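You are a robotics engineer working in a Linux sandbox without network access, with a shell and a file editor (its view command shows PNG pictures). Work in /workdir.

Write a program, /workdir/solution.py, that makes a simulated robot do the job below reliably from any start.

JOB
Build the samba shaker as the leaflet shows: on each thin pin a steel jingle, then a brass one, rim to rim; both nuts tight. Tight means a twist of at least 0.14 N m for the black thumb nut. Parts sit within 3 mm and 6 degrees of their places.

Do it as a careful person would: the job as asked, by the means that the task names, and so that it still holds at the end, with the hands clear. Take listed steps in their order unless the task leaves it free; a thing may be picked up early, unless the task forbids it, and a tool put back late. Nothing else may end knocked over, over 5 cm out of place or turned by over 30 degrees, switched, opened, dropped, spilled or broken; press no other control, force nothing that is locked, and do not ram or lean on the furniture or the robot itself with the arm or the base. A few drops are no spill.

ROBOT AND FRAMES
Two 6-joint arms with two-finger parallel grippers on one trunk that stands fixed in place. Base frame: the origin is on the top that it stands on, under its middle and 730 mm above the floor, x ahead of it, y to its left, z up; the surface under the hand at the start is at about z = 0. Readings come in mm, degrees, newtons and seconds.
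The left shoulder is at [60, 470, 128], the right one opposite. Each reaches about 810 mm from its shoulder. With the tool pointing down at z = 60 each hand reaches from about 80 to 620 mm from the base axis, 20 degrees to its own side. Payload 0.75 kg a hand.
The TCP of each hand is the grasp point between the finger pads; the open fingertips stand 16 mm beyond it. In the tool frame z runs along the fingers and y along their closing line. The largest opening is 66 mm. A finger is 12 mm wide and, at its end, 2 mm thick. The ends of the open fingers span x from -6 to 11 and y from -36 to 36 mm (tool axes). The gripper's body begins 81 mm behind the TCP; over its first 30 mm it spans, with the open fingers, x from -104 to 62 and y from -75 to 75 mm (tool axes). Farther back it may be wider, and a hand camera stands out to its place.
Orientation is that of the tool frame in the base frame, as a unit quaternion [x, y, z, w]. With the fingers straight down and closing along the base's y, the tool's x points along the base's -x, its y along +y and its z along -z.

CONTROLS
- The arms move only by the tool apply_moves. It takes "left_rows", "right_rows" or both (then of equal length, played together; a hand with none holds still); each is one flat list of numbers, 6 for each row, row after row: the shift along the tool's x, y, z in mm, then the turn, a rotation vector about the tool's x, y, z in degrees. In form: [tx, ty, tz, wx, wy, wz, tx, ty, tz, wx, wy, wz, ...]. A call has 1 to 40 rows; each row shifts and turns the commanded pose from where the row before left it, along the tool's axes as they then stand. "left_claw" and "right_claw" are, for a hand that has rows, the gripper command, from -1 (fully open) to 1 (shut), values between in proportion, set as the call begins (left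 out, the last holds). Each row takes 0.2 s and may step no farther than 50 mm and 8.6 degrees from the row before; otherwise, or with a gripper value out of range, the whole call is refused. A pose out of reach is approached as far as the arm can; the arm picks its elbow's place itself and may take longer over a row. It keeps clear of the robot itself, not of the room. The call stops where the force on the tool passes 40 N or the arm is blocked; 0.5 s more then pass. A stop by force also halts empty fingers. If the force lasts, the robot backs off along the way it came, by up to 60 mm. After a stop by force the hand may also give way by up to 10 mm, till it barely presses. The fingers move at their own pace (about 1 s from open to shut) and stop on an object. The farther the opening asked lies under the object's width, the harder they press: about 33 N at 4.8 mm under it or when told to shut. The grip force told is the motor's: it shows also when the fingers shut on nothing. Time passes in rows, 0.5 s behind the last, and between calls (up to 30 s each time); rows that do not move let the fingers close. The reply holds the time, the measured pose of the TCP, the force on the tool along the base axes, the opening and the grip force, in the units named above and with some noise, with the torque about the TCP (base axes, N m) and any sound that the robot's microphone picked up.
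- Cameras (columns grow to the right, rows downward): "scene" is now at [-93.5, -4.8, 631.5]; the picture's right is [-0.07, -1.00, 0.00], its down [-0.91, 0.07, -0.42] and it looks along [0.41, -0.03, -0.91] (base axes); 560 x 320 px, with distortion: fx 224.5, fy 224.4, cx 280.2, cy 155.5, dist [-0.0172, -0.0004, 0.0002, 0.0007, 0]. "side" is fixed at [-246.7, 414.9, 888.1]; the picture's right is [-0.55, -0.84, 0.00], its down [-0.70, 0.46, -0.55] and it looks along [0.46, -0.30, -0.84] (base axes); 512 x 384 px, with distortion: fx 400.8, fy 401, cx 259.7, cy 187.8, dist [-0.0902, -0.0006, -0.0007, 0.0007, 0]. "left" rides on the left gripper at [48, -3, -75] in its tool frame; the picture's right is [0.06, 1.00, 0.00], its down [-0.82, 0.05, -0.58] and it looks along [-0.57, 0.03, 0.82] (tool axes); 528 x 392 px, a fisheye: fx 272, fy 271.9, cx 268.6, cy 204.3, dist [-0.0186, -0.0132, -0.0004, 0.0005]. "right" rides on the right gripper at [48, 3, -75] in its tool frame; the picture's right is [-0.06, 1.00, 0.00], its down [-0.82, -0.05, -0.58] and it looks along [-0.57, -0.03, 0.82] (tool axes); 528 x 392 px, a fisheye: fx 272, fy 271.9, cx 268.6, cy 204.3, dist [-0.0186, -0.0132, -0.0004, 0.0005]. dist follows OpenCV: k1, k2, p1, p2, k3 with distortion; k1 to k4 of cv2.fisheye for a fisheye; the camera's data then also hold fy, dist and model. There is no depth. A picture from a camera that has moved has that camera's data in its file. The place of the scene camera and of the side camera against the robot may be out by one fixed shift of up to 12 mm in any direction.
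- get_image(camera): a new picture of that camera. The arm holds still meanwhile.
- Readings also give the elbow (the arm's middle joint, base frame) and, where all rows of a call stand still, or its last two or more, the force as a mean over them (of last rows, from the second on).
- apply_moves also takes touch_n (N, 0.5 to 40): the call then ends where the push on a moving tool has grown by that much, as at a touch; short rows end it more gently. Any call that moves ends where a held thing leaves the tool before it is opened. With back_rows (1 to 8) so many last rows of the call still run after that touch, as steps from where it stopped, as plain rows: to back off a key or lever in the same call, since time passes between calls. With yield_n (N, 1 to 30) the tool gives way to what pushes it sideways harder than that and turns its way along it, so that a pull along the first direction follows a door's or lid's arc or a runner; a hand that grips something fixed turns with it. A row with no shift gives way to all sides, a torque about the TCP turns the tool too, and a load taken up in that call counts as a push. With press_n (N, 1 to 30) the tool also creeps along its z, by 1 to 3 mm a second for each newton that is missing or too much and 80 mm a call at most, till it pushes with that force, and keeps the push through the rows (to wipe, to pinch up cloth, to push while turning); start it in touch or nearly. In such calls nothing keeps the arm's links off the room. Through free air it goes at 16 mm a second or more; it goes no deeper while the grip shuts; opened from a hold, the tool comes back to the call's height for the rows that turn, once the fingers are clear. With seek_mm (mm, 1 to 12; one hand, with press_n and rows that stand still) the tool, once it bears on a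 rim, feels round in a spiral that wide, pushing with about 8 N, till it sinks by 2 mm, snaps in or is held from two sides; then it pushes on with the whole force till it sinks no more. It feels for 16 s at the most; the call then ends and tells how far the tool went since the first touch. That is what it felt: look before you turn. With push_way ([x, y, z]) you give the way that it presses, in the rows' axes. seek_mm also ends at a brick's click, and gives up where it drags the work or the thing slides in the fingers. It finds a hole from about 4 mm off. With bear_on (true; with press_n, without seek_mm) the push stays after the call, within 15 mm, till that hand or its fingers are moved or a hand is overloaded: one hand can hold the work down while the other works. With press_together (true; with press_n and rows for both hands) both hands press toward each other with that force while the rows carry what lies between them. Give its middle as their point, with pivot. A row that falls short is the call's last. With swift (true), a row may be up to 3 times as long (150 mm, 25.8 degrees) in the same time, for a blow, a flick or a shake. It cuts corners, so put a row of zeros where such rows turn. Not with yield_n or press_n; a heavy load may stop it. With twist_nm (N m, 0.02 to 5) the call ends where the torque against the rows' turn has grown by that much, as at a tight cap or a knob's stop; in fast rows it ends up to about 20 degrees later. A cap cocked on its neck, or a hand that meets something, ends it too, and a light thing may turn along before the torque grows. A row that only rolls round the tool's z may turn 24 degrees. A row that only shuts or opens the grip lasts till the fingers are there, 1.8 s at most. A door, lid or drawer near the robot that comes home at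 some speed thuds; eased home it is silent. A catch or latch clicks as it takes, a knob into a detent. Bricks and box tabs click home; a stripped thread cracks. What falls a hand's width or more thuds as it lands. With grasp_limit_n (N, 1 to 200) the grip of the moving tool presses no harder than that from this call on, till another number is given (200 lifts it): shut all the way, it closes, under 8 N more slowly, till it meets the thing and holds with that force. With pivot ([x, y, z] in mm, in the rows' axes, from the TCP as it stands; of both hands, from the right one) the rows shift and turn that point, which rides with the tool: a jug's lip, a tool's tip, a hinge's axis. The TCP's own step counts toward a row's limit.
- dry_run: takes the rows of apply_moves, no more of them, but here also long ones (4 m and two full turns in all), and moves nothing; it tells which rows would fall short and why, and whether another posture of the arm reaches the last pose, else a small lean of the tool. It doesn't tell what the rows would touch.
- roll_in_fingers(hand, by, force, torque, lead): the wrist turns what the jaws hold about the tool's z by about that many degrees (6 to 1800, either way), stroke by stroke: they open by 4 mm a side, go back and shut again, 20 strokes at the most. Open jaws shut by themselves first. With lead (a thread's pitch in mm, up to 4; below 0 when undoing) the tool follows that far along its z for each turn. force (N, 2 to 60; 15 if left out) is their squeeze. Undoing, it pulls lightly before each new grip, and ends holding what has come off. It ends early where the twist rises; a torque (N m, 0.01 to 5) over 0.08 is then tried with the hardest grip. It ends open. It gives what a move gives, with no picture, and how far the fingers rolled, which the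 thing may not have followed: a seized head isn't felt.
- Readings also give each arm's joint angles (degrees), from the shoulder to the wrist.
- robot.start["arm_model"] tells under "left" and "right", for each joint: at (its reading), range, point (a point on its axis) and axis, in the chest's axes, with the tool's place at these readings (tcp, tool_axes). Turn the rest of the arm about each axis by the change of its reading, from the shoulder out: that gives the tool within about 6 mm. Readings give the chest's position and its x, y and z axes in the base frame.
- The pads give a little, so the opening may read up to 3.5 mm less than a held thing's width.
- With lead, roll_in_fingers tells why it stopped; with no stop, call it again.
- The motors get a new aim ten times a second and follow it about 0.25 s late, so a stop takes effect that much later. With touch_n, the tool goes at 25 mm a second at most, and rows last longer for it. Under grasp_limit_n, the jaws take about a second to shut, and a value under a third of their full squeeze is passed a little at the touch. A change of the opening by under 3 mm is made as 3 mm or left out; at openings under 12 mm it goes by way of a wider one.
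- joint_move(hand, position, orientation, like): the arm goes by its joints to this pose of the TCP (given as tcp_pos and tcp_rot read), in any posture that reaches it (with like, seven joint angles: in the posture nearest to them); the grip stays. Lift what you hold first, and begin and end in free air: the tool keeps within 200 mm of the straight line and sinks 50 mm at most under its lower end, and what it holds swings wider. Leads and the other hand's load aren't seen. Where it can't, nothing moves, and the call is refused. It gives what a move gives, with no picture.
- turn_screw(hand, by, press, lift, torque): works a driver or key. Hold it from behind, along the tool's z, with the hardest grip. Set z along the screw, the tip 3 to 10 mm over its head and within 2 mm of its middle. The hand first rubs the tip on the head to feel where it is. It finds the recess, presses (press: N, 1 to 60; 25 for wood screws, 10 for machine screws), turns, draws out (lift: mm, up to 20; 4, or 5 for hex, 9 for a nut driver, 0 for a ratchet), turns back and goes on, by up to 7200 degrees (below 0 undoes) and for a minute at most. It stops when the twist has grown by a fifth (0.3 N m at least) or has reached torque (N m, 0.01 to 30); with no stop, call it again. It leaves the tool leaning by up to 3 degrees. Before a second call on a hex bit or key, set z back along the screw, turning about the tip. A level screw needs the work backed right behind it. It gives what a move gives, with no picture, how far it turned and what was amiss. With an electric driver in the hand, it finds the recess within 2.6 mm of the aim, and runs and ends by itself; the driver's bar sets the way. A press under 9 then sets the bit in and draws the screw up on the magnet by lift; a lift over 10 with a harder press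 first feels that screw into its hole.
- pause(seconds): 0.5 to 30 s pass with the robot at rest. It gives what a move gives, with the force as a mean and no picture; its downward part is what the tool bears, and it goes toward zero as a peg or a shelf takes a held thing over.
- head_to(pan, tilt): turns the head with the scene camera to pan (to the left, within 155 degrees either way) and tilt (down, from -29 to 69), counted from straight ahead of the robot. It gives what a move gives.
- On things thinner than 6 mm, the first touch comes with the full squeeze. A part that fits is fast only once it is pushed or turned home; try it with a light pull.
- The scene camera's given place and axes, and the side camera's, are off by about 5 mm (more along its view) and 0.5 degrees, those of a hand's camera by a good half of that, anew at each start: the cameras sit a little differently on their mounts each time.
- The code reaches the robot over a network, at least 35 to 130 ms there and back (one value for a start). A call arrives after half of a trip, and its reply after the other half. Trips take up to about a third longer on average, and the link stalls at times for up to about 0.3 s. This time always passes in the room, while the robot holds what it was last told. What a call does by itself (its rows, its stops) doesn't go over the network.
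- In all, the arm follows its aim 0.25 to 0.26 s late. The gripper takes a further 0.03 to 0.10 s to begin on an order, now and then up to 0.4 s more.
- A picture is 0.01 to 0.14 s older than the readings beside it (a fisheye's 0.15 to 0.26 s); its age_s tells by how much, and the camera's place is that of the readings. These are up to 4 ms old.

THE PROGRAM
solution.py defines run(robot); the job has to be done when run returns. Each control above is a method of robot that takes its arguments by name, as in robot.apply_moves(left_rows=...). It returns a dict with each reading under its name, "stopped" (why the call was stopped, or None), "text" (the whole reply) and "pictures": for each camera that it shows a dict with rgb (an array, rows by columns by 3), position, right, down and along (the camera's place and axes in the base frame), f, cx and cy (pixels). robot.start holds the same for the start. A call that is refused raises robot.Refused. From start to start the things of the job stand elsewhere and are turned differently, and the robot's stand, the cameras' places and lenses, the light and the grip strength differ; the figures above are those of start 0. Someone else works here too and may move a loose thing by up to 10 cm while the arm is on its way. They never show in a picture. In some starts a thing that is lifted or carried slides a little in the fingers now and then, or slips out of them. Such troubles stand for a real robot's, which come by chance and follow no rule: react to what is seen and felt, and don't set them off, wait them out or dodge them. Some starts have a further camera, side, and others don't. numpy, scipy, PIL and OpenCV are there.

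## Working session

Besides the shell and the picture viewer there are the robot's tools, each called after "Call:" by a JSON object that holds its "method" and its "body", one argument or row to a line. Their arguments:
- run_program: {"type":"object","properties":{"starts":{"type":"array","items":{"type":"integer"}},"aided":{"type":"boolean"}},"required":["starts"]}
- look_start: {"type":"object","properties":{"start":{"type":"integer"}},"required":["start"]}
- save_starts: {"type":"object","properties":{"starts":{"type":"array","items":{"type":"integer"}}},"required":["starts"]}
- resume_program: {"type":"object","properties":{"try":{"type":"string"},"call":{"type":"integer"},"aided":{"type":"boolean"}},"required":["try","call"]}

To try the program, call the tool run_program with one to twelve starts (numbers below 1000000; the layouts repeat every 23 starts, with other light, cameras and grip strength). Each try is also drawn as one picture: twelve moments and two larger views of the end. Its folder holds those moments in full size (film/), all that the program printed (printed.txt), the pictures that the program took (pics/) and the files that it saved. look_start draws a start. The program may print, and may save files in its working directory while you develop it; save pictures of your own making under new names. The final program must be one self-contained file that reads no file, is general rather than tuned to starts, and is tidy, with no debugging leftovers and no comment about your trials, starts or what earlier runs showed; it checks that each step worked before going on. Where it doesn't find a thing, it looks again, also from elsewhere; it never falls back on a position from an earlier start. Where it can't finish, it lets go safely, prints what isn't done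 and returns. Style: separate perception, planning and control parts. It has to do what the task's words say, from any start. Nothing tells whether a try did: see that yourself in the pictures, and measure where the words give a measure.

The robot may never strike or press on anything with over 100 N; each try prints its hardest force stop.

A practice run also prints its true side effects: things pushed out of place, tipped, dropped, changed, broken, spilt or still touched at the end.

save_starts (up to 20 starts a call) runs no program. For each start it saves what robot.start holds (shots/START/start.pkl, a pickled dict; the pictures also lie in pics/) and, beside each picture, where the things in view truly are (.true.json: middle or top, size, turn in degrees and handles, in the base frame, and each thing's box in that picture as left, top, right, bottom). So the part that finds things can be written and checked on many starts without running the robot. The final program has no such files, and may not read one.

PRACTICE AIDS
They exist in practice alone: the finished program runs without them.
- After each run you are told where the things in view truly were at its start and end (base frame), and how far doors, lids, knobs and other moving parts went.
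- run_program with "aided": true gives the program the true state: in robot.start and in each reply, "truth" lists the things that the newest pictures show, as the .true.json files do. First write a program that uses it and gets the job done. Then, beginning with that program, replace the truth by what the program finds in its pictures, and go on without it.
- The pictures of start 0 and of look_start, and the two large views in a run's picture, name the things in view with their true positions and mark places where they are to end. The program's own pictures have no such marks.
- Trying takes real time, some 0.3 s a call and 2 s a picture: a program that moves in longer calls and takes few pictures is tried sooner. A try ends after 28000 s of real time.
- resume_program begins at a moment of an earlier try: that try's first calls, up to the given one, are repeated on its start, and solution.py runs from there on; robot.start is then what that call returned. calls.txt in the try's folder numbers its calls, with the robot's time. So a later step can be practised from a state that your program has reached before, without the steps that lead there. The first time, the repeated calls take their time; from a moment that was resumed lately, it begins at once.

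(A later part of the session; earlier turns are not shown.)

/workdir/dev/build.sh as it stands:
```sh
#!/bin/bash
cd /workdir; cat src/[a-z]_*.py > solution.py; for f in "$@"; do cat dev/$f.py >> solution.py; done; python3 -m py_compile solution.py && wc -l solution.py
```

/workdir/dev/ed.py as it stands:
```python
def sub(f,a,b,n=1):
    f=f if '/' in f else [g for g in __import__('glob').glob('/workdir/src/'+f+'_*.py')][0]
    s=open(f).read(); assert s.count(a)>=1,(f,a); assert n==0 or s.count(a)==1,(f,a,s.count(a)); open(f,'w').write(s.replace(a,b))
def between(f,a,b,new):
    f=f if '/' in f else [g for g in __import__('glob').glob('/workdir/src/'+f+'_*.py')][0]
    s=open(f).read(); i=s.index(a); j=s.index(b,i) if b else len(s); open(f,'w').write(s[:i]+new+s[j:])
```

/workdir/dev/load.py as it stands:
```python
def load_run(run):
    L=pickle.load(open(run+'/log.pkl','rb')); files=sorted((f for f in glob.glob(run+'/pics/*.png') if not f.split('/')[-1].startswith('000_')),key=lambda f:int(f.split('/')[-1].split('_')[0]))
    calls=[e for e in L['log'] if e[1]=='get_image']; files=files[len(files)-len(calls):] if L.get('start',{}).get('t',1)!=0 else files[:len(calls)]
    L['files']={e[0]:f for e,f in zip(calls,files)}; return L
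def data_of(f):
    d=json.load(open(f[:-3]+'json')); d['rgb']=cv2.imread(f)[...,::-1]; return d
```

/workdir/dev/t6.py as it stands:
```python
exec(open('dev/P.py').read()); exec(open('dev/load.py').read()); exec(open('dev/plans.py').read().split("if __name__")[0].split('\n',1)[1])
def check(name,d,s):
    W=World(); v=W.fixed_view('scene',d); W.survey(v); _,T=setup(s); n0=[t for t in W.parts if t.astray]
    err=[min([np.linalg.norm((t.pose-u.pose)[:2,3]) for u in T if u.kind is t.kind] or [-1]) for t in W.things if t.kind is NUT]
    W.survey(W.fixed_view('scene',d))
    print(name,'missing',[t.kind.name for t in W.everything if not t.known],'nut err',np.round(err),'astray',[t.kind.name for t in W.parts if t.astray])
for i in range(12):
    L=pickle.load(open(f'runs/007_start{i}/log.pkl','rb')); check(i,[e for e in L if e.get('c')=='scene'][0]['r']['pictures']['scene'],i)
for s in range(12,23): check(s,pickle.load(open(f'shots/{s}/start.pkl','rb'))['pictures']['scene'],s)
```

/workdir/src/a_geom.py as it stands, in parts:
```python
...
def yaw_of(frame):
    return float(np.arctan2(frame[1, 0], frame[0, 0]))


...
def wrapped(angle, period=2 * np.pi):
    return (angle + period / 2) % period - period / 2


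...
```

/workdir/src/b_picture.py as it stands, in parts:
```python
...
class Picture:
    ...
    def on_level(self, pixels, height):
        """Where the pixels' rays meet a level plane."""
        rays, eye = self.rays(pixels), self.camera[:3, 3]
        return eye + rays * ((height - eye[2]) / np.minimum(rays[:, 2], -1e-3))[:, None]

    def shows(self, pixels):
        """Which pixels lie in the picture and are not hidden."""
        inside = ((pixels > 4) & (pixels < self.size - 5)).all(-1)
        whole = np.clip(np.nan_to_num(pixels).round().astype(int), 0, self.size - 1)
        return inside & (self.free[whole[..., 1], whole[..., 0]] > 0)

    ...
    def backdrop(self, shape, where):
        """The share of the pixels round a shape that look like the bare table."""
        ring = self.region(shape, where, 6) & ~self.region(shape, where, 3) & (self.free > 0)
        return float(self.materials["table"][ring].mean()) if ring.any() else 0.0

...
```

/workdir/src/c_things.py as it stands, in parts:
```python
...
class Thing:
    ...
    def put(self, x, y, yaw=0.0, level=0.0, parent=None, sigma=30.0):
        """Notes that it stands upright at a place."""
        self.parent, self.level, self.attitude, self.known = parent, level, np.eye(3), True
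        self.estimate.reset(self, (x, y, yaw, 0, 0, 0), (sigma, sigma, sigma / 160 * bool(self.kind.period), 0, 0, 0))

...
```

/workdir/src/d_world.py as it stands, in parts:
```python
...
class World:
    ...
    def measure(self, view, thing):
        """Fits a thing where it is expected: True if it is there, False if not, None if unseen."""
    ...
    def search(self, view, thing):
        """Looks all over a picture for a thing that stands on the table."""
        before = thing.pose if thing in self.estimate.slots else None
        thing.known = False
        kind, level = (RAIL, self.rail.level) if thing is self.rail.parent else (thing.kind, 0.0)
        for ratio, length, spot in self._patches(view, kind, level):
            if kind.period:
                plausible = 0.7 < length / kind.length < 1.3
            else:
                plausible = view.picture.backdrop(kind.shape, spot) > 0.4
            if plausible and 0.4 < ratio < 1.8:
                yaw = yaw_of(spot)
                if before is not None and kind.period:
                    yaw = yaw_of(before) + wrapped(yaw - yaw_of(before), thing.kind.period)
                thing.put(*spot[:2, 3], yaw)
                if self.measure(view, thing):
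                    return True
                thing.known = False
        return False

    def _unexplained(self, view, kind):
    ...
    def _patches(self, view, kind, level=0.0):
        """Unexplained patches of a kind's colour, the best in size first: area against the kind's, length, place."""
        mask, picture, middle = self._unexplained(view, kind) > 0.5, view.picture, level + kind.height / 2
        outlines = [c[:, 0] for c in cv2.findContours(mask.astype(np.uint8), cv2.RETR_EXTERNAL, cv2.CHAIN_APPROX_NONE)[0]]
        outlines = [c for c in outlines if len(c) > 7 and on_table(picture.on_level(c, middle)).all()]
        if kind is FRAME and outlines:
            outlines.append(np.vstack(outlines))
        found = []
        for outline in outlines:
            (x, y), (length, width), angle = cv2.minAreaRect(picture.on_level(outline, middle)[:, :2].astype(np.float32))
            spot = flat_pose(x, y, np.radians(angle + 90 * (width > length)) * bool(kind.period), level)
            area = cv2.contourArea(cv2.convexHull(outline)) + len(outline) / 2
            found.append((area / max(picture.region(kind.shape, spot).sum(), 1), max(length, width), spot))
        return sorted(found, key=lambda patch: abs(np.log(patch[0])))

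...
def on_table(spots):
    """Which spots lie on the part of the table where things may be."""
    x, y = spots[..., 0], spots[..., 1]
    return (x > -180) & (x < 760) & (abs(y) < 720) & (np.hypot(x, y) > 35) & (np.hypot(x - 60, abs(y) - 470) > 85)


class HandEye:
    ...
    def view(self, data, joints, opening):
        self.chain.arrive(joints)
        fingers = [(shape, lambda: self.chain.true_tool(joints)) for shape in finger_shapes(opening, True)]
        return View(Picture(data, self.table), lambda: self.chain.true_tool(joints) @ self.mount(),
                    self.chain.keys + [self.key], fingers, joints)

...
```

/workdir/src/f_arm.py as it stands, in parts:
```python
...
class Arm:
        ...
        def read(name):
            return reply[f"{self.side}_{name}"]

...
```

```bash
cd /workdir; cat src/b_picture.py
```

```text
# ======================================================================================
# PERCEPTION: pictures, outlines and model fitting
# ======================================================================================

LIGHT_GAMMA = 2.2
GREYS = ("grey", "black", "charcoal")


def ramp(values, low, high):
    return np.clip((values - low) / (high - low), 0, 1)


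def sample(image, pixels):
    """Bilinear samples at an (n, m, 2) array of pixel positions."""
    pixels = np.nan_to_num(pixels).astype(np.float32)
    return cv2.remap(image, pixels[..., 0], pixels[..., 1], cv2.INTER_LINEAR,
                     borderMode=cv2.BORDER_REPLICATE)


class Picture:
    """One camera picture: its lens, and how much each pixel looks like each material.

    Colours are judged against the table's; `table` is that colour in a wider view of the same camera."""

    def __init__(self, data, table=None):
        self.rgb = np.asarray(data["rgb"], np.float32)
        self.size = np.array(self.rgb.shape[1::-1])
        self.focal = np.array([data["f"], data.get("fy", data["f"])])
        self.centre = np.array([data["cx"], data["cy"]])
        self.dist = np.asarray(data.get("dist", np.zeros(5)), float)
        self.fisheye = data.get("model") == "fisheye"
        axes = np.array([data["right"], data["down"], data["along"]]).T
        self.told = pose(data["position"], nearest_rotation(axes))
        self.camera = self.told
        self.lit = np.ones(self.rgb.shape[:2], np.float32)
        if self.fisheye:
            border = (self.rgb.max(2) < 12).astype(np.uint8)
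            rows, columns = np.indices(border.shape)
            border[np.hypot(columns - self.centre[0], rows - self.centre[1]) < 0.97 * self.focal[0]] = 0
            self.lit -= cv2.dilate(border, np.ones((13, 13), np.uint8))
        self.free = self.lit.copy()
        self.table = self._table_colour() if table is None else self._colour_like(table)
        self._classify(self.table)

    def _colour_like(self, table):
        colours = self.rgb[::4, ::4].reshape(-1, 3)
        ratios = np.log((colours + 1) / table)
        colours = colours[(np.ptp(ratios, axis=1) < 0.045) & (ratios[:, 1] > -0.6)]
        if len(colours) < 200:
            return table
        return np.median(colours[colours[:, 1] >= np.percentile(colours[:, 1], 35)], 0)

    def _table_colour(self):
        grid = np.stack(np.meshgrid(*(np.arange(0, n, 4) for n in self.size)), -1).reshape(-1, 2)
        spots, colours = self.on_level(grid, 0), self.rgb[grid[:, 1], grid[:, 0]]
        pale = (colours.min(1) > 0.55 * colours.max(1)) & (colours[:, 1] > 60)
        near = pale & (abs(spots[:, 0] - 150) < 330) & (abs(spots[:, 1]) < 560)
        colours = colours[near if near.sum() > 200 else pale if pale.any() else slice(None)]
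        colours = colours[colours[:, 1] >= np.percentile(colours[:, 1], 35)]
        blueness = colours[:, 2] / (colours[:, 1] + 1)
        return np.median(colours[blueness <= np.percentile(blueness, 30) + 0.04], 0)

    def _classify(self, table):
        self.linear = ((self.rgb / table) ** LIGHT_GAMMA).astype(np.float32)
        relative = (cv2.GaussianBlur(self.rgb, (0, 0), 0.7) + 4) / (table + 4)
        red = np.log(relative[..., 0] / relative[..., 1])
        blue = np.log(relative[..., 2] / relative[..., 1])
        light = relative.max(2)
        seen = ramp(light, 0.14, 0.26)
        dark = ramp(light, 0.55, 0.3)
        # From close by, a bluish tint tells glossy dark plastic from a shadow.
        bluish_dark = ramp(light - 0.38 * ramp(blue, -0.04, 0.12), 0.36, 0.2)
        neutral = ramp(abs(red), 0.35, 0.22) * ramp(blue, -0.3, -0.12)
        self.materials = {
            "green": ramp(red, -0.15, -0.4) * ramp(light, 0.1, 0.2),
            "red": ramp(red + blue, 0.15, 0.45) * ramp(red, 0.15, 0.35) * seen,
            "yellow": ramp(blue, -0.38, -0.7) * ramp(red, -0.15, 0) * ramp(red, 0.7, 0.55) * seen,
            "wood": ramp(red, 0.08, 0.2) * ramp(red + blue, 0.35, 0.2) * ramp(red + blue, -0.3, -0.12) * seen,
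            "grey": ramp(blue, 0.0, 0.09) * ramp(abs(red), 0.2, 0.12) * ramp(light, 0.3, 0.42),
            "black": dark * neutral,
            "charcoal": (bluish_dark if self.fisheye else dark) * neutral,
            "table": ramp(abs(red), 0.14, 0.08) * ramp(blue, 0.1, 0.05) * ramp(blue, -0.3, -0.2)
            * (1 - dark),
        }
        self.materials = {name: image.astype(np.float32) for name, image in self.materials.items()}

    def project(self, points):
        """Pixels of points that are given in the camera's frame."""
        k = self.dist
        if self.fisheye:
            radius = np.hypot(points[..., 0], points[..., 1]) + 1e-9
            angle = np.arctan2(radius, points[..., 2])
            a = np.minimum(angle, 1.4) ** 2
            bent = angle * (1 + a * (k[0] + a * (k[1] + a * (k[2] + a * k[3]))))
            return points[..., :2] * (bent / radius)[..., None] * self.focal + self.centre
        x, y = (points[..., i] / np.maximum(points[..., 2], 1e-3) for i in (0, 1))
        a = np.minimum(x * x + y * y, 3.0)
        gain = 1 + a * (k[0] + a * (k[1] + a * k[4]))
        bent = np.stack([x * gain + 2 * k[2] * x * y + k[3] * (a + 2 * x * x),
                         y * gain + k[2] * (a + 2 * y * y) + 2 * k[3] * x * y], -1)
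        return bent * self.focal + self.centre

    def pixels(self, points):
        """Pixels of points that are given in the base frame."""
        return self.project(place(inverse(self.camera), points))

    def rays(self, pixels):
        """Directions of sight in the base frame for an (n, 2) array of pixels."""
        flat = ((np.asarray(pixels, float) - self.centre) / self.focal).reshape(-1, 2)
        if self.fisheye:
            k, bent = self.dist, np.linalg.norm(flat, axis=1) + 1e-9
            angle = bent
            for _ in range(6):
                a = np.minimum(angle, 1.4) ** 2
                angle = bent / (1 + a * (k[0] + a * (k[1] + a * (k[2] + a * k[3]))))
            rays = np.c_[flat * (np.sin(angle) / bent)[:, None], np.cos(angle)]
        else:
            flat = cv2.undistortPoints(flat[:, None], np.eye(3), self.dist)[:, 0]
            rays = unit(np.c_[flat, np.ones(len(flat))])
        return rays @ self.camera[:3, :3].T

    def on_level(self, pixels, height):
        """Where the pixels' rays meet a level plane."""
        rays, eye = self.rays(pixels), self.camera[:3, 3]
        return eye + rays * ((height - eye[2]) / np.minimum(rays[:, 2], -1e-3))[:, None]

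    def shows(self, pixels):
        """Which pixels lie in the picture and are not hidden."""
        inside = ((pixels > 4) & (pixels < self.size - 5)).all(-1)
        whole = np.clip(np.nan_to_num(pixels).round().astype(int), 0, self.size - 1)
        return inside & (self.free[whole[..., 1], whole[..., 0]] > 0)

    def region(self, shape, where, margin=0):
        """Mask of the pixels that a shape covers, grown or shrunk by a margin in pixels."""
        mask = np.zeros(self.rgb.shape[:2], np.uint8)
        points, _ = shape.silhouette(where, self.camera, 0.02)
        cv2.fillPoly(mask, [np.clip(self.pixels(points), -3000, 3000).round().astype(np.int32)], 1)
        kernel = cv2.getStructuringElement(cv2.MORPH_ELLIPSE, (2 * abs(margin) + 1,) * 2)
        return (cv2.dilate if margin >= 0 else cv2.erode)(mask, kernel) > 0

    def coverage(self, shapes, where):
        """The share of the visible pixels of some shapes that look like their materials."""
        looks = np.concatenate([self.materials[s.material][self.region(s, where) & (self.free > 0)] for s in shapes])
        return float(looks.mean()) if len(looks) else 0.0

    def backdrop(self, shape, where):
        """The share of the pixels round a shape that look like the bare table."""
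        ring = self.region(shape, where, 6) & ~self.region(shape, where, 3) & (self.free > 0)
        return float(self.materials["table"][ring].mean()) if ring.any() else 0.0

    def hide(self, shape, where, margin=3):
        self.free[self.region(shape, where, margin)] = 0


class Shape:
    """A convex body of one material, with round holes (x, y, z, radius) in its top."""

    def __init__(self, vertices, material, holes=()):
        self.vertices = np.asarray(vertices, float)
        self.material, self.holes = material, holes

    def silhouette(self, where, camera, spacing):
        """Points along the outline, about `spacing` radians apart, and their outward normals."""
        eye, vertices = camera[:3, 3], place(where, self.vertices)
        sights = unit(vertices - eye)
        view = -UP if sights[:, 2].max() < -0.05 else unit(sights.mean(0))
        side = unit(np.cross(view, camera[:3, 0]))
        flat = sights @ np.c_[side, np.cross(view, side)] / np.maximum(sights @ view, 0.02)[:, None]
        ring = cv2.convexHull(flat.astype(np.float32), returnPoints=False)[:, 0]
        start, end = ring, np.roll(ring, -1)
        normals = unit(np.cross(sights[start], sights[end]))
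        normals *= np.sign(np.einsum("ij,ij->i", normals, vertices[start] - vertices.mean(0)))[:, None]
        arcs = np.arccos(np.clip(np.einsum("ij,ij->i", sights[start], sights[end]), -1, 1)) + 1e-9
        ends = np.cumsum(arcs)
        count = int(np.clip(ends[-1] / spacing, 24, 400))
        along = (np.arange(count) + 0.5) / count * ends[-1]
        edge = np.searchsorted(ends, along)
        share = 1 - (ends[edge] - along) / arcs[edge]
        ranges = np.linalg.norm(vertices - eye, axis=1)
        near, far = share * ranges[start][edge], (1 - share) * ranges[end][edge]
        weight = (near / (near + far))[:, None]
        return vertices[start][edge] * (1 - weight) + vertices[end][edge] * weight, normals[edge]

    def blocks(self, where, eye, points):
        """Which points the shape's bounding box hides from an eye."""
        eye, local = place(inverse(where), eye), place(inverse(where), points)
        bounds = np.array([self.vertices.min(0) + 0.5, self.vertices.max(0) - 0.5])
        shares = (bounds[:, None] - eye) / (local - eye + 1e-9)
        return shares.min(0).max(1) < np.minimum(shares.max(0).min(1), 1)

    def encloses(self, where, camera, points):
        """Which points a camera sees inside the shape's outline."""
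        _, normals = self.silhouette(where, camera, 0.02)
        return ((points - camera[:3, 3]) @ normals.T).max(1) < 0.3

    def edges(self, where, camera, spacing, per_hole):
        """Points on the outline and the holes' rims, with normals that point away from the material."""
        points, normals = self.silhouette(where, camera, spacing)
        for hole in self.holes if per_hole else ():
            sight = place(where, hole[:3]) - camera[:3, 3]
            if hole[3] * abs(sight @ where[:3, 2]) / (sight @ sight) > 13 * spacing / min(per_hole, 16):
                rim, outward = circle_edge(where, camera, hole[:3], hole[3], per_hole)
                points, normals = np.vstack([points, rim]), np.vstack([normals, -outward])
        return points, normals


def circle_edge(where, camera, centre, radius, count):
    """Points on a circle about a body's z axis, with their outward normals as a camera sees them."""
    angles = np.arange(count) * 2 * np.pi / count
    outward = np.c_[np.cos(angles), np.sin(angles), np.zeros(count)] @ where[:3, :3].T
    points = place(where, centre) + radius * outward
    normals = unit(np.cross(np.cross(where[:3, 2], outward), points - camera[:3, 3]))
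    return points, normals * np.sign(np.einsum("ij,ij->i", normals, outward))[:, None]


def box(half_length, half_width, height, bevel=0.0):
    corners = []
    for x, y, z in itertools.product((-1, 1), (-1, 1), (0, 1)):
        for cut in (1 - np.eye(3)) * bevel:
            corners.append((x * (half_length - cut[0]), y * (half_width - cut[1]), abs(z * height - cut[2])))
    return np.array(corners)


def lathe(*profile):
    angles = np.arange(48) * np.pi / 24
    return np.array([(r * np.cos(a), r * np.sin(a), z) for r, z in profile for a in angles])


def edge_terms(picture, points, normals, where):
    """Pixels and pixel normals of edge points, and how a step of the body moves the edges."""
    pixels = picture.pixels(points)
    slopes = np.stack([picture.pixels(points + 0.01 * axis) - pixels for axis in np.eye(3)], -1) / 0.01
    tangents = np.einsum("nij,nj->ni", slopes, np.cross(normals, points - picture.camera[:3, 3]))
    across = unit(np.c_[-tangents[:, 1], tangents[:, 0]])
    gradient = np.einsum("ni,nij->nj", across, slopes)
    sign = np.sign(np.einsum("nj,nj->n", gradient, normals))[:, None]
    gradient = (gradient * sign) @ where[:3, :3]
    return pixels, across * sign, np.c_[gradient, np.cross(place(inverse(where), points), gradient)]


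def find_edges(picture, material, pixels, across, reach):
    """How far outward of each pixel the material ends, and whether it clearly does."""
    steps = np.arange(-reach - 3, reach + 3.01, 0.5)
    amount = sample(picture.materials[material], pixels[:, None] + steps[:, None] * across[:, None])
    total = np.cumsum(np.c_[np.zeros(len(pixels)), amount], 1)
    k = np.arange(6, len(steps) - 6)
    drop = (total[:, k] - total[:, k - 5] - total[:, k + 6] + total[:, k + 1]) / 5
    best = np.argmax(drop - 0.25 * (steps[k] / reach) ** 2, 1)
    found = drop[np.arange(len(best)), best] > 0.4
    offsets, contrast = sharpen_edges(picture, pixels, across, steps[k][best])
    return offsets, found & (contrast > 0.1)


def sharpen_edges(picture, pixels, across, offsets):
    """Moves each offset to where the colour is halfway between the edge's two sides."""
    window = np.arange(-2.5, 2.51, 0.5)
    for _ in range(3):
        colours = sample(picture.linear, pixels[:, None] + (offsets[:, None] + window)[..., None] * across[:, None])
        outside = colours[:, -2:].mean(1)
        change = colours[:, :2].mean(1) - outside
        share = np.einsum("nsc,nc->ns", colours - outside[:, None], change) / ((change ** 2).sum(1) + 1e-6)[:, None]
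        offsets = offsets + np.clip(np.clip(share[:, 1:-1], -0.1, 1.1).sum(1) * 0.5 - 2.25, -1, 1)
    level = colours.mean(1).sum(1) / 3 + 0.05
    return offsets, np.linalg.norm(change, axis=1) / np.sqrt(level)


class Fit:
    """The pose at which bodies fixed to each other best match their edges in some pictures.

    All edges may be seen a little too far out or in; that is the seventh unknown.
    `per_hole` is how many points, and so how much weight, the rim of a hole gets."""

    SWELL = 0.3

    def __init__(self, pictures, shapes, guess, spread, reach, per_hole=12):
        self.pose, prior = guess, np.linalg.inv(spread)
        for reach in [reach] + [r for r in (60, 40, 28, 19, 13, 9, 6, 4) if r < reach] + [3, 3]:
            slopes, offsets = self._measure(pictures, shapes, reach, per_hole * (reach < 5))
            slopes = np.c_[slopes, np.ones(len(offsets))]
            pull, misses = prior @ step_between(self.pose, guess), offsets
            trust = min(1, 16 / max(len(offsets), 1)) / (0.25 + reach / 12) ** 2
            for softness in (1, 0.5, 0.3, 0.25):
                weights = trust / (1 + (misses / (softness * reach)) ** 2) ** 2
                normal = slopes.T @ (slopes * weights[:, None]) + np.diag([0] * 6 + [self.SWELL ** -2])
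                gradient, coupling = slopes.T @ (weights * offsets), normal[:6, 6] / normal[6, 6]
                self.information = normal[:6, :6] - np.outer(coupling, normal[6, :6])
                self.gradient = gradient[:6] - coupling * gradient[6]
                step = np.linalg.solve(self.information + prior, self.gradient + pull)
                misses = offsets - slopes @ np.r_[step, gradient[6] / normal[6, 6] - coupling @ step]
            self.pose = stepped(self.pose, step)
            self.gradient = self.gradient - self.information @ step
        matched = abs(misses) < 1.2
        self.support = matched.sum() / max(self.shown, 1)
        self.ends_matched = (matched & self._lengthwise(slopes)).sum()

    def convinces(self, support):
        """Whether that share of the edges matches, and the ends too where they show."""
        return self.support >= support and (self.ends_shown < 6 or self.ends_matched >= 0.35 * self.ends_shown)

    @staticmethod
    def _lengthwise(slopes):
        return abs(slopes[:, 0]) > 1.5 * abs(slopes[:, 1])

    def _measure(self, pictures, shapes, reach, per_hole):
        slopes, offsets = [np.zeros((0, 6))], [np.zeros(0)]
        self.shown = self.ends_shown = 0
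        for picture, shape in itertools.product(pictures, shapes):
            points, normals = shape.edges(self.pose, picture.camera, 3 / picture.focal[0], per_hole)
            pixels, across, terms = edge_terms(picture, points, normals, self.pose)
            shown = picture.shows(pixels + 2 * across) & picture.shows(pixels - 2 * across)
            for other in (s for s in shapes if s is not shape):
                shown &= ~(other.encloses(self.pose, picture.camera, points) if other.material == shape.material
                           else other.blocks(self.pose, picture.camera[:3, 3], points))
            if shown.any():
                pixels, across, terms = pixels[shown], across[shown], terms[shown]
                found_at, found = find_edges(picture, shape.material, pixels, across, reach)
                found &= picture.shows(pixels + (found_at[:, None] + 2) * across)
                slopes.append(terms[found])
                offsets.append(found_at[found])
                self.shown += len(pixels)
                self.ends_shown += self._lengthwise(terms).sum()
        return np.vstack(slopes), np.concatenate(offsets)
```

View /workdir/view/t7.png

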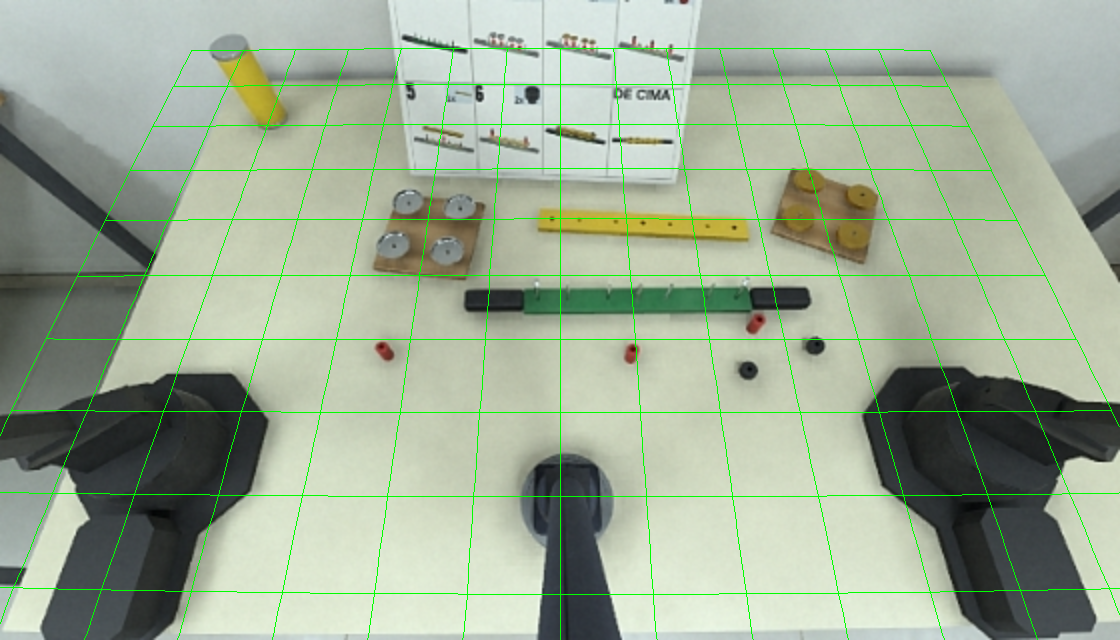

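```bash
cd /workdir; cat > /tmp/e.py <<'EOF'
exec(open('dev/ed.py').read())
sub('d','''        outlines = [c for c in outlines if len(c) > 7 and on_table(picture.on_level(c, middle)).all()]
''','''        outlines = [c for c in outlines
                    if len(c) > 7 and picture.shows(c).all() and on_table(picture.on_level(c, middle)).all()]
''')
sub('d','''        for ratio, length, spot in self._patches(view, kind, level):
            if kind.period:
                plausible = 0.7 < length / kind.length < 1.3
            else:
                plausible = view.picture.backdrop(kind.shape, spot) > 0.4
            if plausible and 0.4 < ratio < 1.8:
                yaw = yaw_of(spot)
                if before is not None and kind.period:
                    yaw = yaw_of(before) + wrapped(yaw - yaw_of(before), thing.kind.period)
                thing.put(*spot[:2, 3], yaw)
                if self.measure(view, thing):
                    return True
                thing.known = False
        return False
''','''        spots = [spot for ratio, length, spot in self._patches(view, kind, level)
                 if 0.4 < ratio < 1.8 and (0.7 < length / kind.length < 1.3 or not kind.period)]
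        if not kind.period:
            backdrops = [view.picture.backdrop(kind.shape, spot) for spot in spots]
            spots = [spot for low, high in ((0.8, 1), (0.4, 0.8)) for spot, b in zip(spots, backdrops) if low < b <= high]
        for spot in spots:
            yaw = yaw_of(spot)
            if before is not None and kind.period:
                yaw = yaw_of(before) + wrapped(yaw - yaw_of(before), thing.kind.period)
            thing.put(*spot[:2, 3], yaw)
            if self.measure(view, thing):
                return True
            thing.known = False
        return False
''')
EOF
python3 /tmp/e.py; OMP_NUM_THREADS=1 python3 dev/t6.py; cat dev/x3.py; cat dev/hooks.py
```

```text
0 missing [] nut err [12. 15.] astray []
1 missing [] nut err [13. 12.] astray []
2 missing [] nut err [6. 6.] astray []
3 missing [] nut err [2. 2.] astray []
4 missing [] nut err [24. 22.] astray []
5 missing [] nut err [11. 11.] astray []
6 missing [] nut err [6. 7.] astray []
7 missing [] nut err [6. 6.] astray []
8 missing [] nut err [10. 10.] astray []
9 missing [] nut err [9. 8.] astray []
10 missing [] nut err [2. 1.] astray []
11 missing [] nut err [10.  8.] astray []
12 missing [] nut err [142.   8.] astray []
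13 missing [] nut err [15. 15.] astray []
14 missing [] nut err [10. 11.] astray []
15 missing [] nut err [  7. 305.] astray []
16 missing [] nut err [13.  9.] astray []
17 missing [] nut err [8. 8.] astray []
18 missing [] nut err [6. 6.] astray []
19 missing [] nut err [15. 13.] astray []
20 missing [] nut err [16. 18.] astray []
21 missing [] nut err [2. 1.] astray []
22 missing [] nut err [11. 12.] astray []

# ---- injected drops
RNG=None; DROPPED=set()
_travel=Arm.travel
def travel(self,room,goal,**o):
    global RNG
    if RNG is None: RNG=np.random.default_rng(int(abs(REC.start['left_tcp_pos'][0])*10))
    p=self.load
    if p is not None and id(p) not in DROPPED:
        DROPPED.add(id(p))
        if RNG.random()<{STEEL:.5,BRASS:.5,SPACER:.7,NUT:1,RAIL:.6}[p.kind]:
            self.rise(); ps=plan_route(self.chain,room,self.joints,goal,hand_points(self.opening))
            self.drive(ps[:int(RNG.uniform(.15,.95)*len(ps))+1])
            try: self.line(self.tool@pose(rotation=turn(RNG.normal(0,.02 if p.kind is RAIL else .13,3))))
            except Mishap: pass
            self.set_opening(66); self.note(self.robot.pause(seconds=1.5))
            raise Mishap('DROP %s at %s'%(p.kind.name,self.load_pose[:3,3]))
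    return _travel(self,room,goal,**o)
Arm.travel=travel


# ---- development hooks
import pickle, time, sys, traceback, os
np.set_printoptions(precision=1, suppress=True, linewidth=220)
class Rec:
    def __init__(s, robot): s.r=robot; s.start=robot.start; s.Refused=robot.Refused; s.n=0; s.t=0; s.log=[]
    def __getattr__(s, name):
        if name.startswith('__') or name=='r': raise AttributeError(name)
        def f(**kw):
            s.n+=1
            r=getattr(s.r,name)(**kw); s.t=r.get('t',s.t)
            if r.get('stopped') and 'torque grew' not in r['stopped']: say('  STOPPED',name,r['stopped'][:200])
            if 'out of reach' in r['text']: say('  REACH',[l[-130:] for l in r['text'].split('\n') if 'out of reach' in l])
            if 'sound' in r['text'].lower() or 'heard' in r['text'].lower(): say('  SOUND',[l for l in r['text'].split('\n') if 'sound' in l.lower() or 'heard' in l.lower()])
            if name in('roll_in_fingers',) or 'seek_mm' in kw: say('   TEXT',[l for l in r['text'].split('\n') if not l.startswith(('left_','right_','chest','head pan','t:'))])
            s.log.append((s.n,name,kw,{k:v for k,v in r.items() if k not in('pictures',)})); return r
        return f
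REC=None
LOG=open('log.txt','w')
def say(*a):
    print('[%d]'%(REC.n if REC else 0),*a,file=LOG,flush=True)
    if str(a[0]).startswith(('END','   STOP','   SOUND','!')): print('[%d]'%(REC.n if REC else 0),*a)
def wrap(cls,name,after=None,before=None):
    f0=getattr(cls,name)
    def f(self,*a,**k):
        c=before(self,*a,**k) if before else None
        r=f0(self,*a,**k)
        if after: after(self,r,c,*a,**k)
        return r
    setattr(cls,name,f)
def overlay(view,world,scale=2,extra=()):
    p=view.aim(); im=cv2.resize(np.ascontiguousarray(p.rgb[...,::-1]).astype(np.uint8),None,fx=scale,fy=scale,interpolation=cv2.INTER_CUBIC)
    items=[(s,t.pose) for t in world.things if t.kind is not LEAFLET for s in t.kind.shapes+t.kind.extras]+[(s,w()) for s,w in view.riders[2:]]+list(extra)
    for s,w in items:
        pts,_=s.edges(w,p.camera,0.02,16)
        for x,y in (p.pixels(pts)+.5)*scale-.5:
            if abs(x)<4000 and abs(y)<4000: cv2.circle(im,(int(x*16),int(y*16)),10,(255,0,255),-1,cv2.LINE_AA,4)
    return im
VIEWS=[]; NOTE=[]; FITS=[]; HOLD=[]
wrap(Fit,'__init__',lambda self,*a,**k:FITS.append(self))
def m_before(self,view,thing,*a): FITS.clear(); return thing.pose.copy()
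def m_after(self,r,p0,view,thing,*a):
    f=FITS[-1] if FITS else None
    if r is not None and f is not None and view.joints is not None: NOTE.append('%s%s %.2f %s'%(thing.kind.name[:3],('' if len(FITS)<2 else 'WIDE') if r else '!!!',f.support,(f.pose[:3,3]-p0[:3,3]) if thing.kind is not BOARD else ''))
    if not thing.kind.period and thing.parent is not self.frame and view.joints is not None: say('   measure',NOTE[-1] if r is not None and NOTE else 'unseen'); NOTE.clear()
wrap(World,'measure',m_after,m_before)
def l_after(self,view,c,arm):
    h=''
    if arm.load is not None: f,g=HOLD; h='hold %.2f/%.2f %s tilt %s'%(f.support,g.support,arm.hold[:3,3],np.degrees(np.arcsin(arm.hold[:2,2])))
    view.n=REC.n; say('   look',arm.side,'z %.0f'%arm.tool[2,3],h,' | '.join(NOTE)); NOTE.clear()
    cv2.imwrite('v%04d.jpg'%REC.n,overlay(view,self.world,1.5),[1,88])
    VIEWS.append(dict(n=REC.n,side=arm.side,camera=view.camera(),mount=arm.eye.mount(),opening=arm.opening,load=arm.load and arm.load.kind.name,hold=arm.hold,things=[(t.kind.name,t.pose) for t in self.world.things]))
def h_after(self,r,c,*a):
    HOLD[:]=FITS[-2:]
    if r[0] is None or r[1]: say('   SLID' if r[1] else '   askew','%.2f %.2f'%tuple(f.support for f in HOLD))
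wrap(HandEye,'measure_load',h_after)
wrap(Bench,'look',l_after,lambda *a:NOTE.clear())
def s_after(self,r,n0,goal,point=(0,0,0),*a,**k): say('   settle',r,REC.n-n0,place(self.tool,point)-place(goal,point),'rot',np.degrees(turn_vector(self.tool[:3,:3]@goal[:3,:3].T)))
wrap(Arm,'settle',s_after,lambda *a,**k:REC.n)
def li_after(self,r,c,goal,*a,**k):
    if k.get('free') is False: say('   push',self.tool[:3,3]-goal[:3,3],'F',self.force)
wrap(Arm,'line',li_after)
wrap(Arm,'dip',lambda self,r,c,goal,point,*a,**k:say('   dip',place(self.tool,point)-place(goal,point),'rot',np.degrees(turn_vector(self.tool[:3,:3]@goal[:3,:3].T)),'F',self.force))
wrap(Mounter,'peck',lambda self,r,c,aim:say('   PECK',self.seat.kind.name,r,'gap %.1f'%self.gap))
wrap(Arm,'set_opening',lambda self,r,c,o,**k:say('   opening',o,'->',self.opening))
wrap(Job,'plan',lambda self,r,c,seat,*a:say('PLAN t=%.0f'%REC.t,seat,'cost %.1f'%r[0].cost,r[0].arm and r[0].arm.side,'tilt %.0f'%np.degrees(r[0].tilt),'from',r[1].pose[:3,3],'head %.0f %.0f'%tuple(np.degrees([r[0].take_heading,r[0].give_heading])),'to',seat.pose[:3,3],'' if r[0].spot is None else 'via %s lean %.0f'%(r[0].spot[:3,3],angle_between(r[0].spot[:3,2],UP))))
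wrap(Arm,'roll',lambda self,r,c,a,*b,**k:say('   roll %.0f'%np.degrees(a),r,'at %.0f'%np.degrees(self.joints[5]),'M',self.twist,'F',self.force))
wrap(NutDriver,'snug',lambda self,r,c,f:say('snug %.2f friction %.2f level %.1f'%(r,f,self.nut.level)))
def o_after(self,view,c):
    cv2.imwrite('v%04d.jpg'%REC.n,overlay(view,self.world,2),[1,88]); say('   overview missing',[t.kind.name for t in self.world.everything if not t.known and not t.held])
wrap(Bench,'overview',o_after)
def print(*a,**k):
    import builtins
    if 'file' not in k and not str(a[0]).startswith('['): say('-' if str(a[0]).startswith('Not done') else '!',*[str(x)[:110] for x in a])
    else: builtins.print(*a,**k)
wrap(World,'inspect',lambda self,r,c,view,part:say('   inspect %.2f'%FITS[-1].support,None if r is None else r*[1,1,1,57.3,57.3,57.3]))
def truth_near(name,c):
    t=[e for e in REC.log if e[1]=='get_image'][-1][3].get('truth')
    if not t: return ''
    t=t['things'] if isinstance(t,dict) else t
    x=[x for x in t if name in x['name']]
    if not x: return 'truth none'
    x=min(x,key=lambda x:np.linalg.norm(x['centre']-c)); return 'truth %s tilt %d yaw %d'%([int(v) for v in x['centre']],x['tilt'],x['yaw'])
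IDENT=[]
def i_before(self,views,part,spot,room):
    FITS.clear()
    IDENT.append(dict(n=REC.n,kind=part.kind.name,spot=spot,views=[v.n for v in views],cameras=[v.camera() for v in views],tools=[v.riders[0][1]() for v in views],table=views[0].picture.table,things=[(t.kind.name,t.pose,t.parent is self.frame) for t in self.things]))
def i_after(self,r,c,views,part,spot,room):
    mid=place(part.pose,UP*part.kind.height/2) if r else spot[:3,3]
    fits=sorted(((f.support,f) for f in FITS),key=lambda e:-e[0]); shown=[]
    for m,f in fits:
        if all(angle_between(f.pose[:3,2],g.pose[:3,2])>25 for _,g in shown): shown.append((m,f))
    say('IDENT',part.kind.name,r,mid,'lean %.0f'%angle_between(part.pose[:3,2],UP),'|',' '.join('%.2f@%.0f'%(m,angle_between(f.pose[:3,2],UP)) for m,f in shown[:3]),'|',truth_near(part.kind.name,mid))
    ims=[]
    for v in views:
        im=overlay(v,self,2); x,y=np.clip((v.picture.pixels(mid)*2).astype(int),130,[1056-130,784-130]); ims.append(im[y-130:y+130,x-130:x+130])
    cv2.imwrite('i%04d.jpg'%REC.n,np.hstack(ims),[1,90])
wrap(World,'identify',i_after,i_before)
import types
_m=types.ModuleType('sol'); sys.modules['sol']=_m
for _k,_v in list(globals().items()):
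    if isinstance(_v,type) and _v.__module__==Job.__module__ or isinstance(_v,type) and _v.__module__=='sol': setattr(_m,_k,_v)
for _v in list(vars(_m).values()):
    if isinstance(_v,type): _v.__module__='sol'
KINDS={k:v for k,v in globals().items() if isinstance(v,Kind)}
class Pk(pickle.Pickler):
    def persistent_id(s,o):
        if isinstance(o,Kind): return [k for k,v in KINDS.items() if v is o][0]
        if isinstance(o,Rec): return 'robot'
        if isinstance(o,(Fit,View)): return 'none'
class Un(pickle.Unpickler):
    def persistent_load(s,k): return REC if k=='robot' else None if k=='none' else KINDS[k]
def checkpoint(job):
    with open('ck%d.pkl'%REC.n,'wb') as f: Pk(f).dump((job,REC.n))
wrap(Job,'fill',None,lambda self,seat:seat.done or checkpoint(self))
def run(robot):
    global REC
    REC=Rec(robot); t0=time.time()
    try:
        if robot.start['t']>0.5:
            job,REC.n=Un(open(open('/workdir/dev/resume.txt').read().strip(),'rb')).load()
            if 'experiment' in globals(): experiment(job)
            else: job.bench.calibrate=lambda:None; job.build()
        else:
            job=Job(REC); job.build()
        checkpoint(job)
    except Exception: traceback.print_exc(file=sys.stdout,limit=-3)
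    say('END robot t %.0f real %.0f cpu %.0f'%(REC.t,time.time()-t0,time.process_time()))
    pickle.dump(dict(ident=IDENT,views=VIEWS,log=REC.log,start=robot.start),open('log.pkl','wb'))
```

```bash
cd /workdir; dev/build.sh hooks x3
```

```text
2286 solution.py
```

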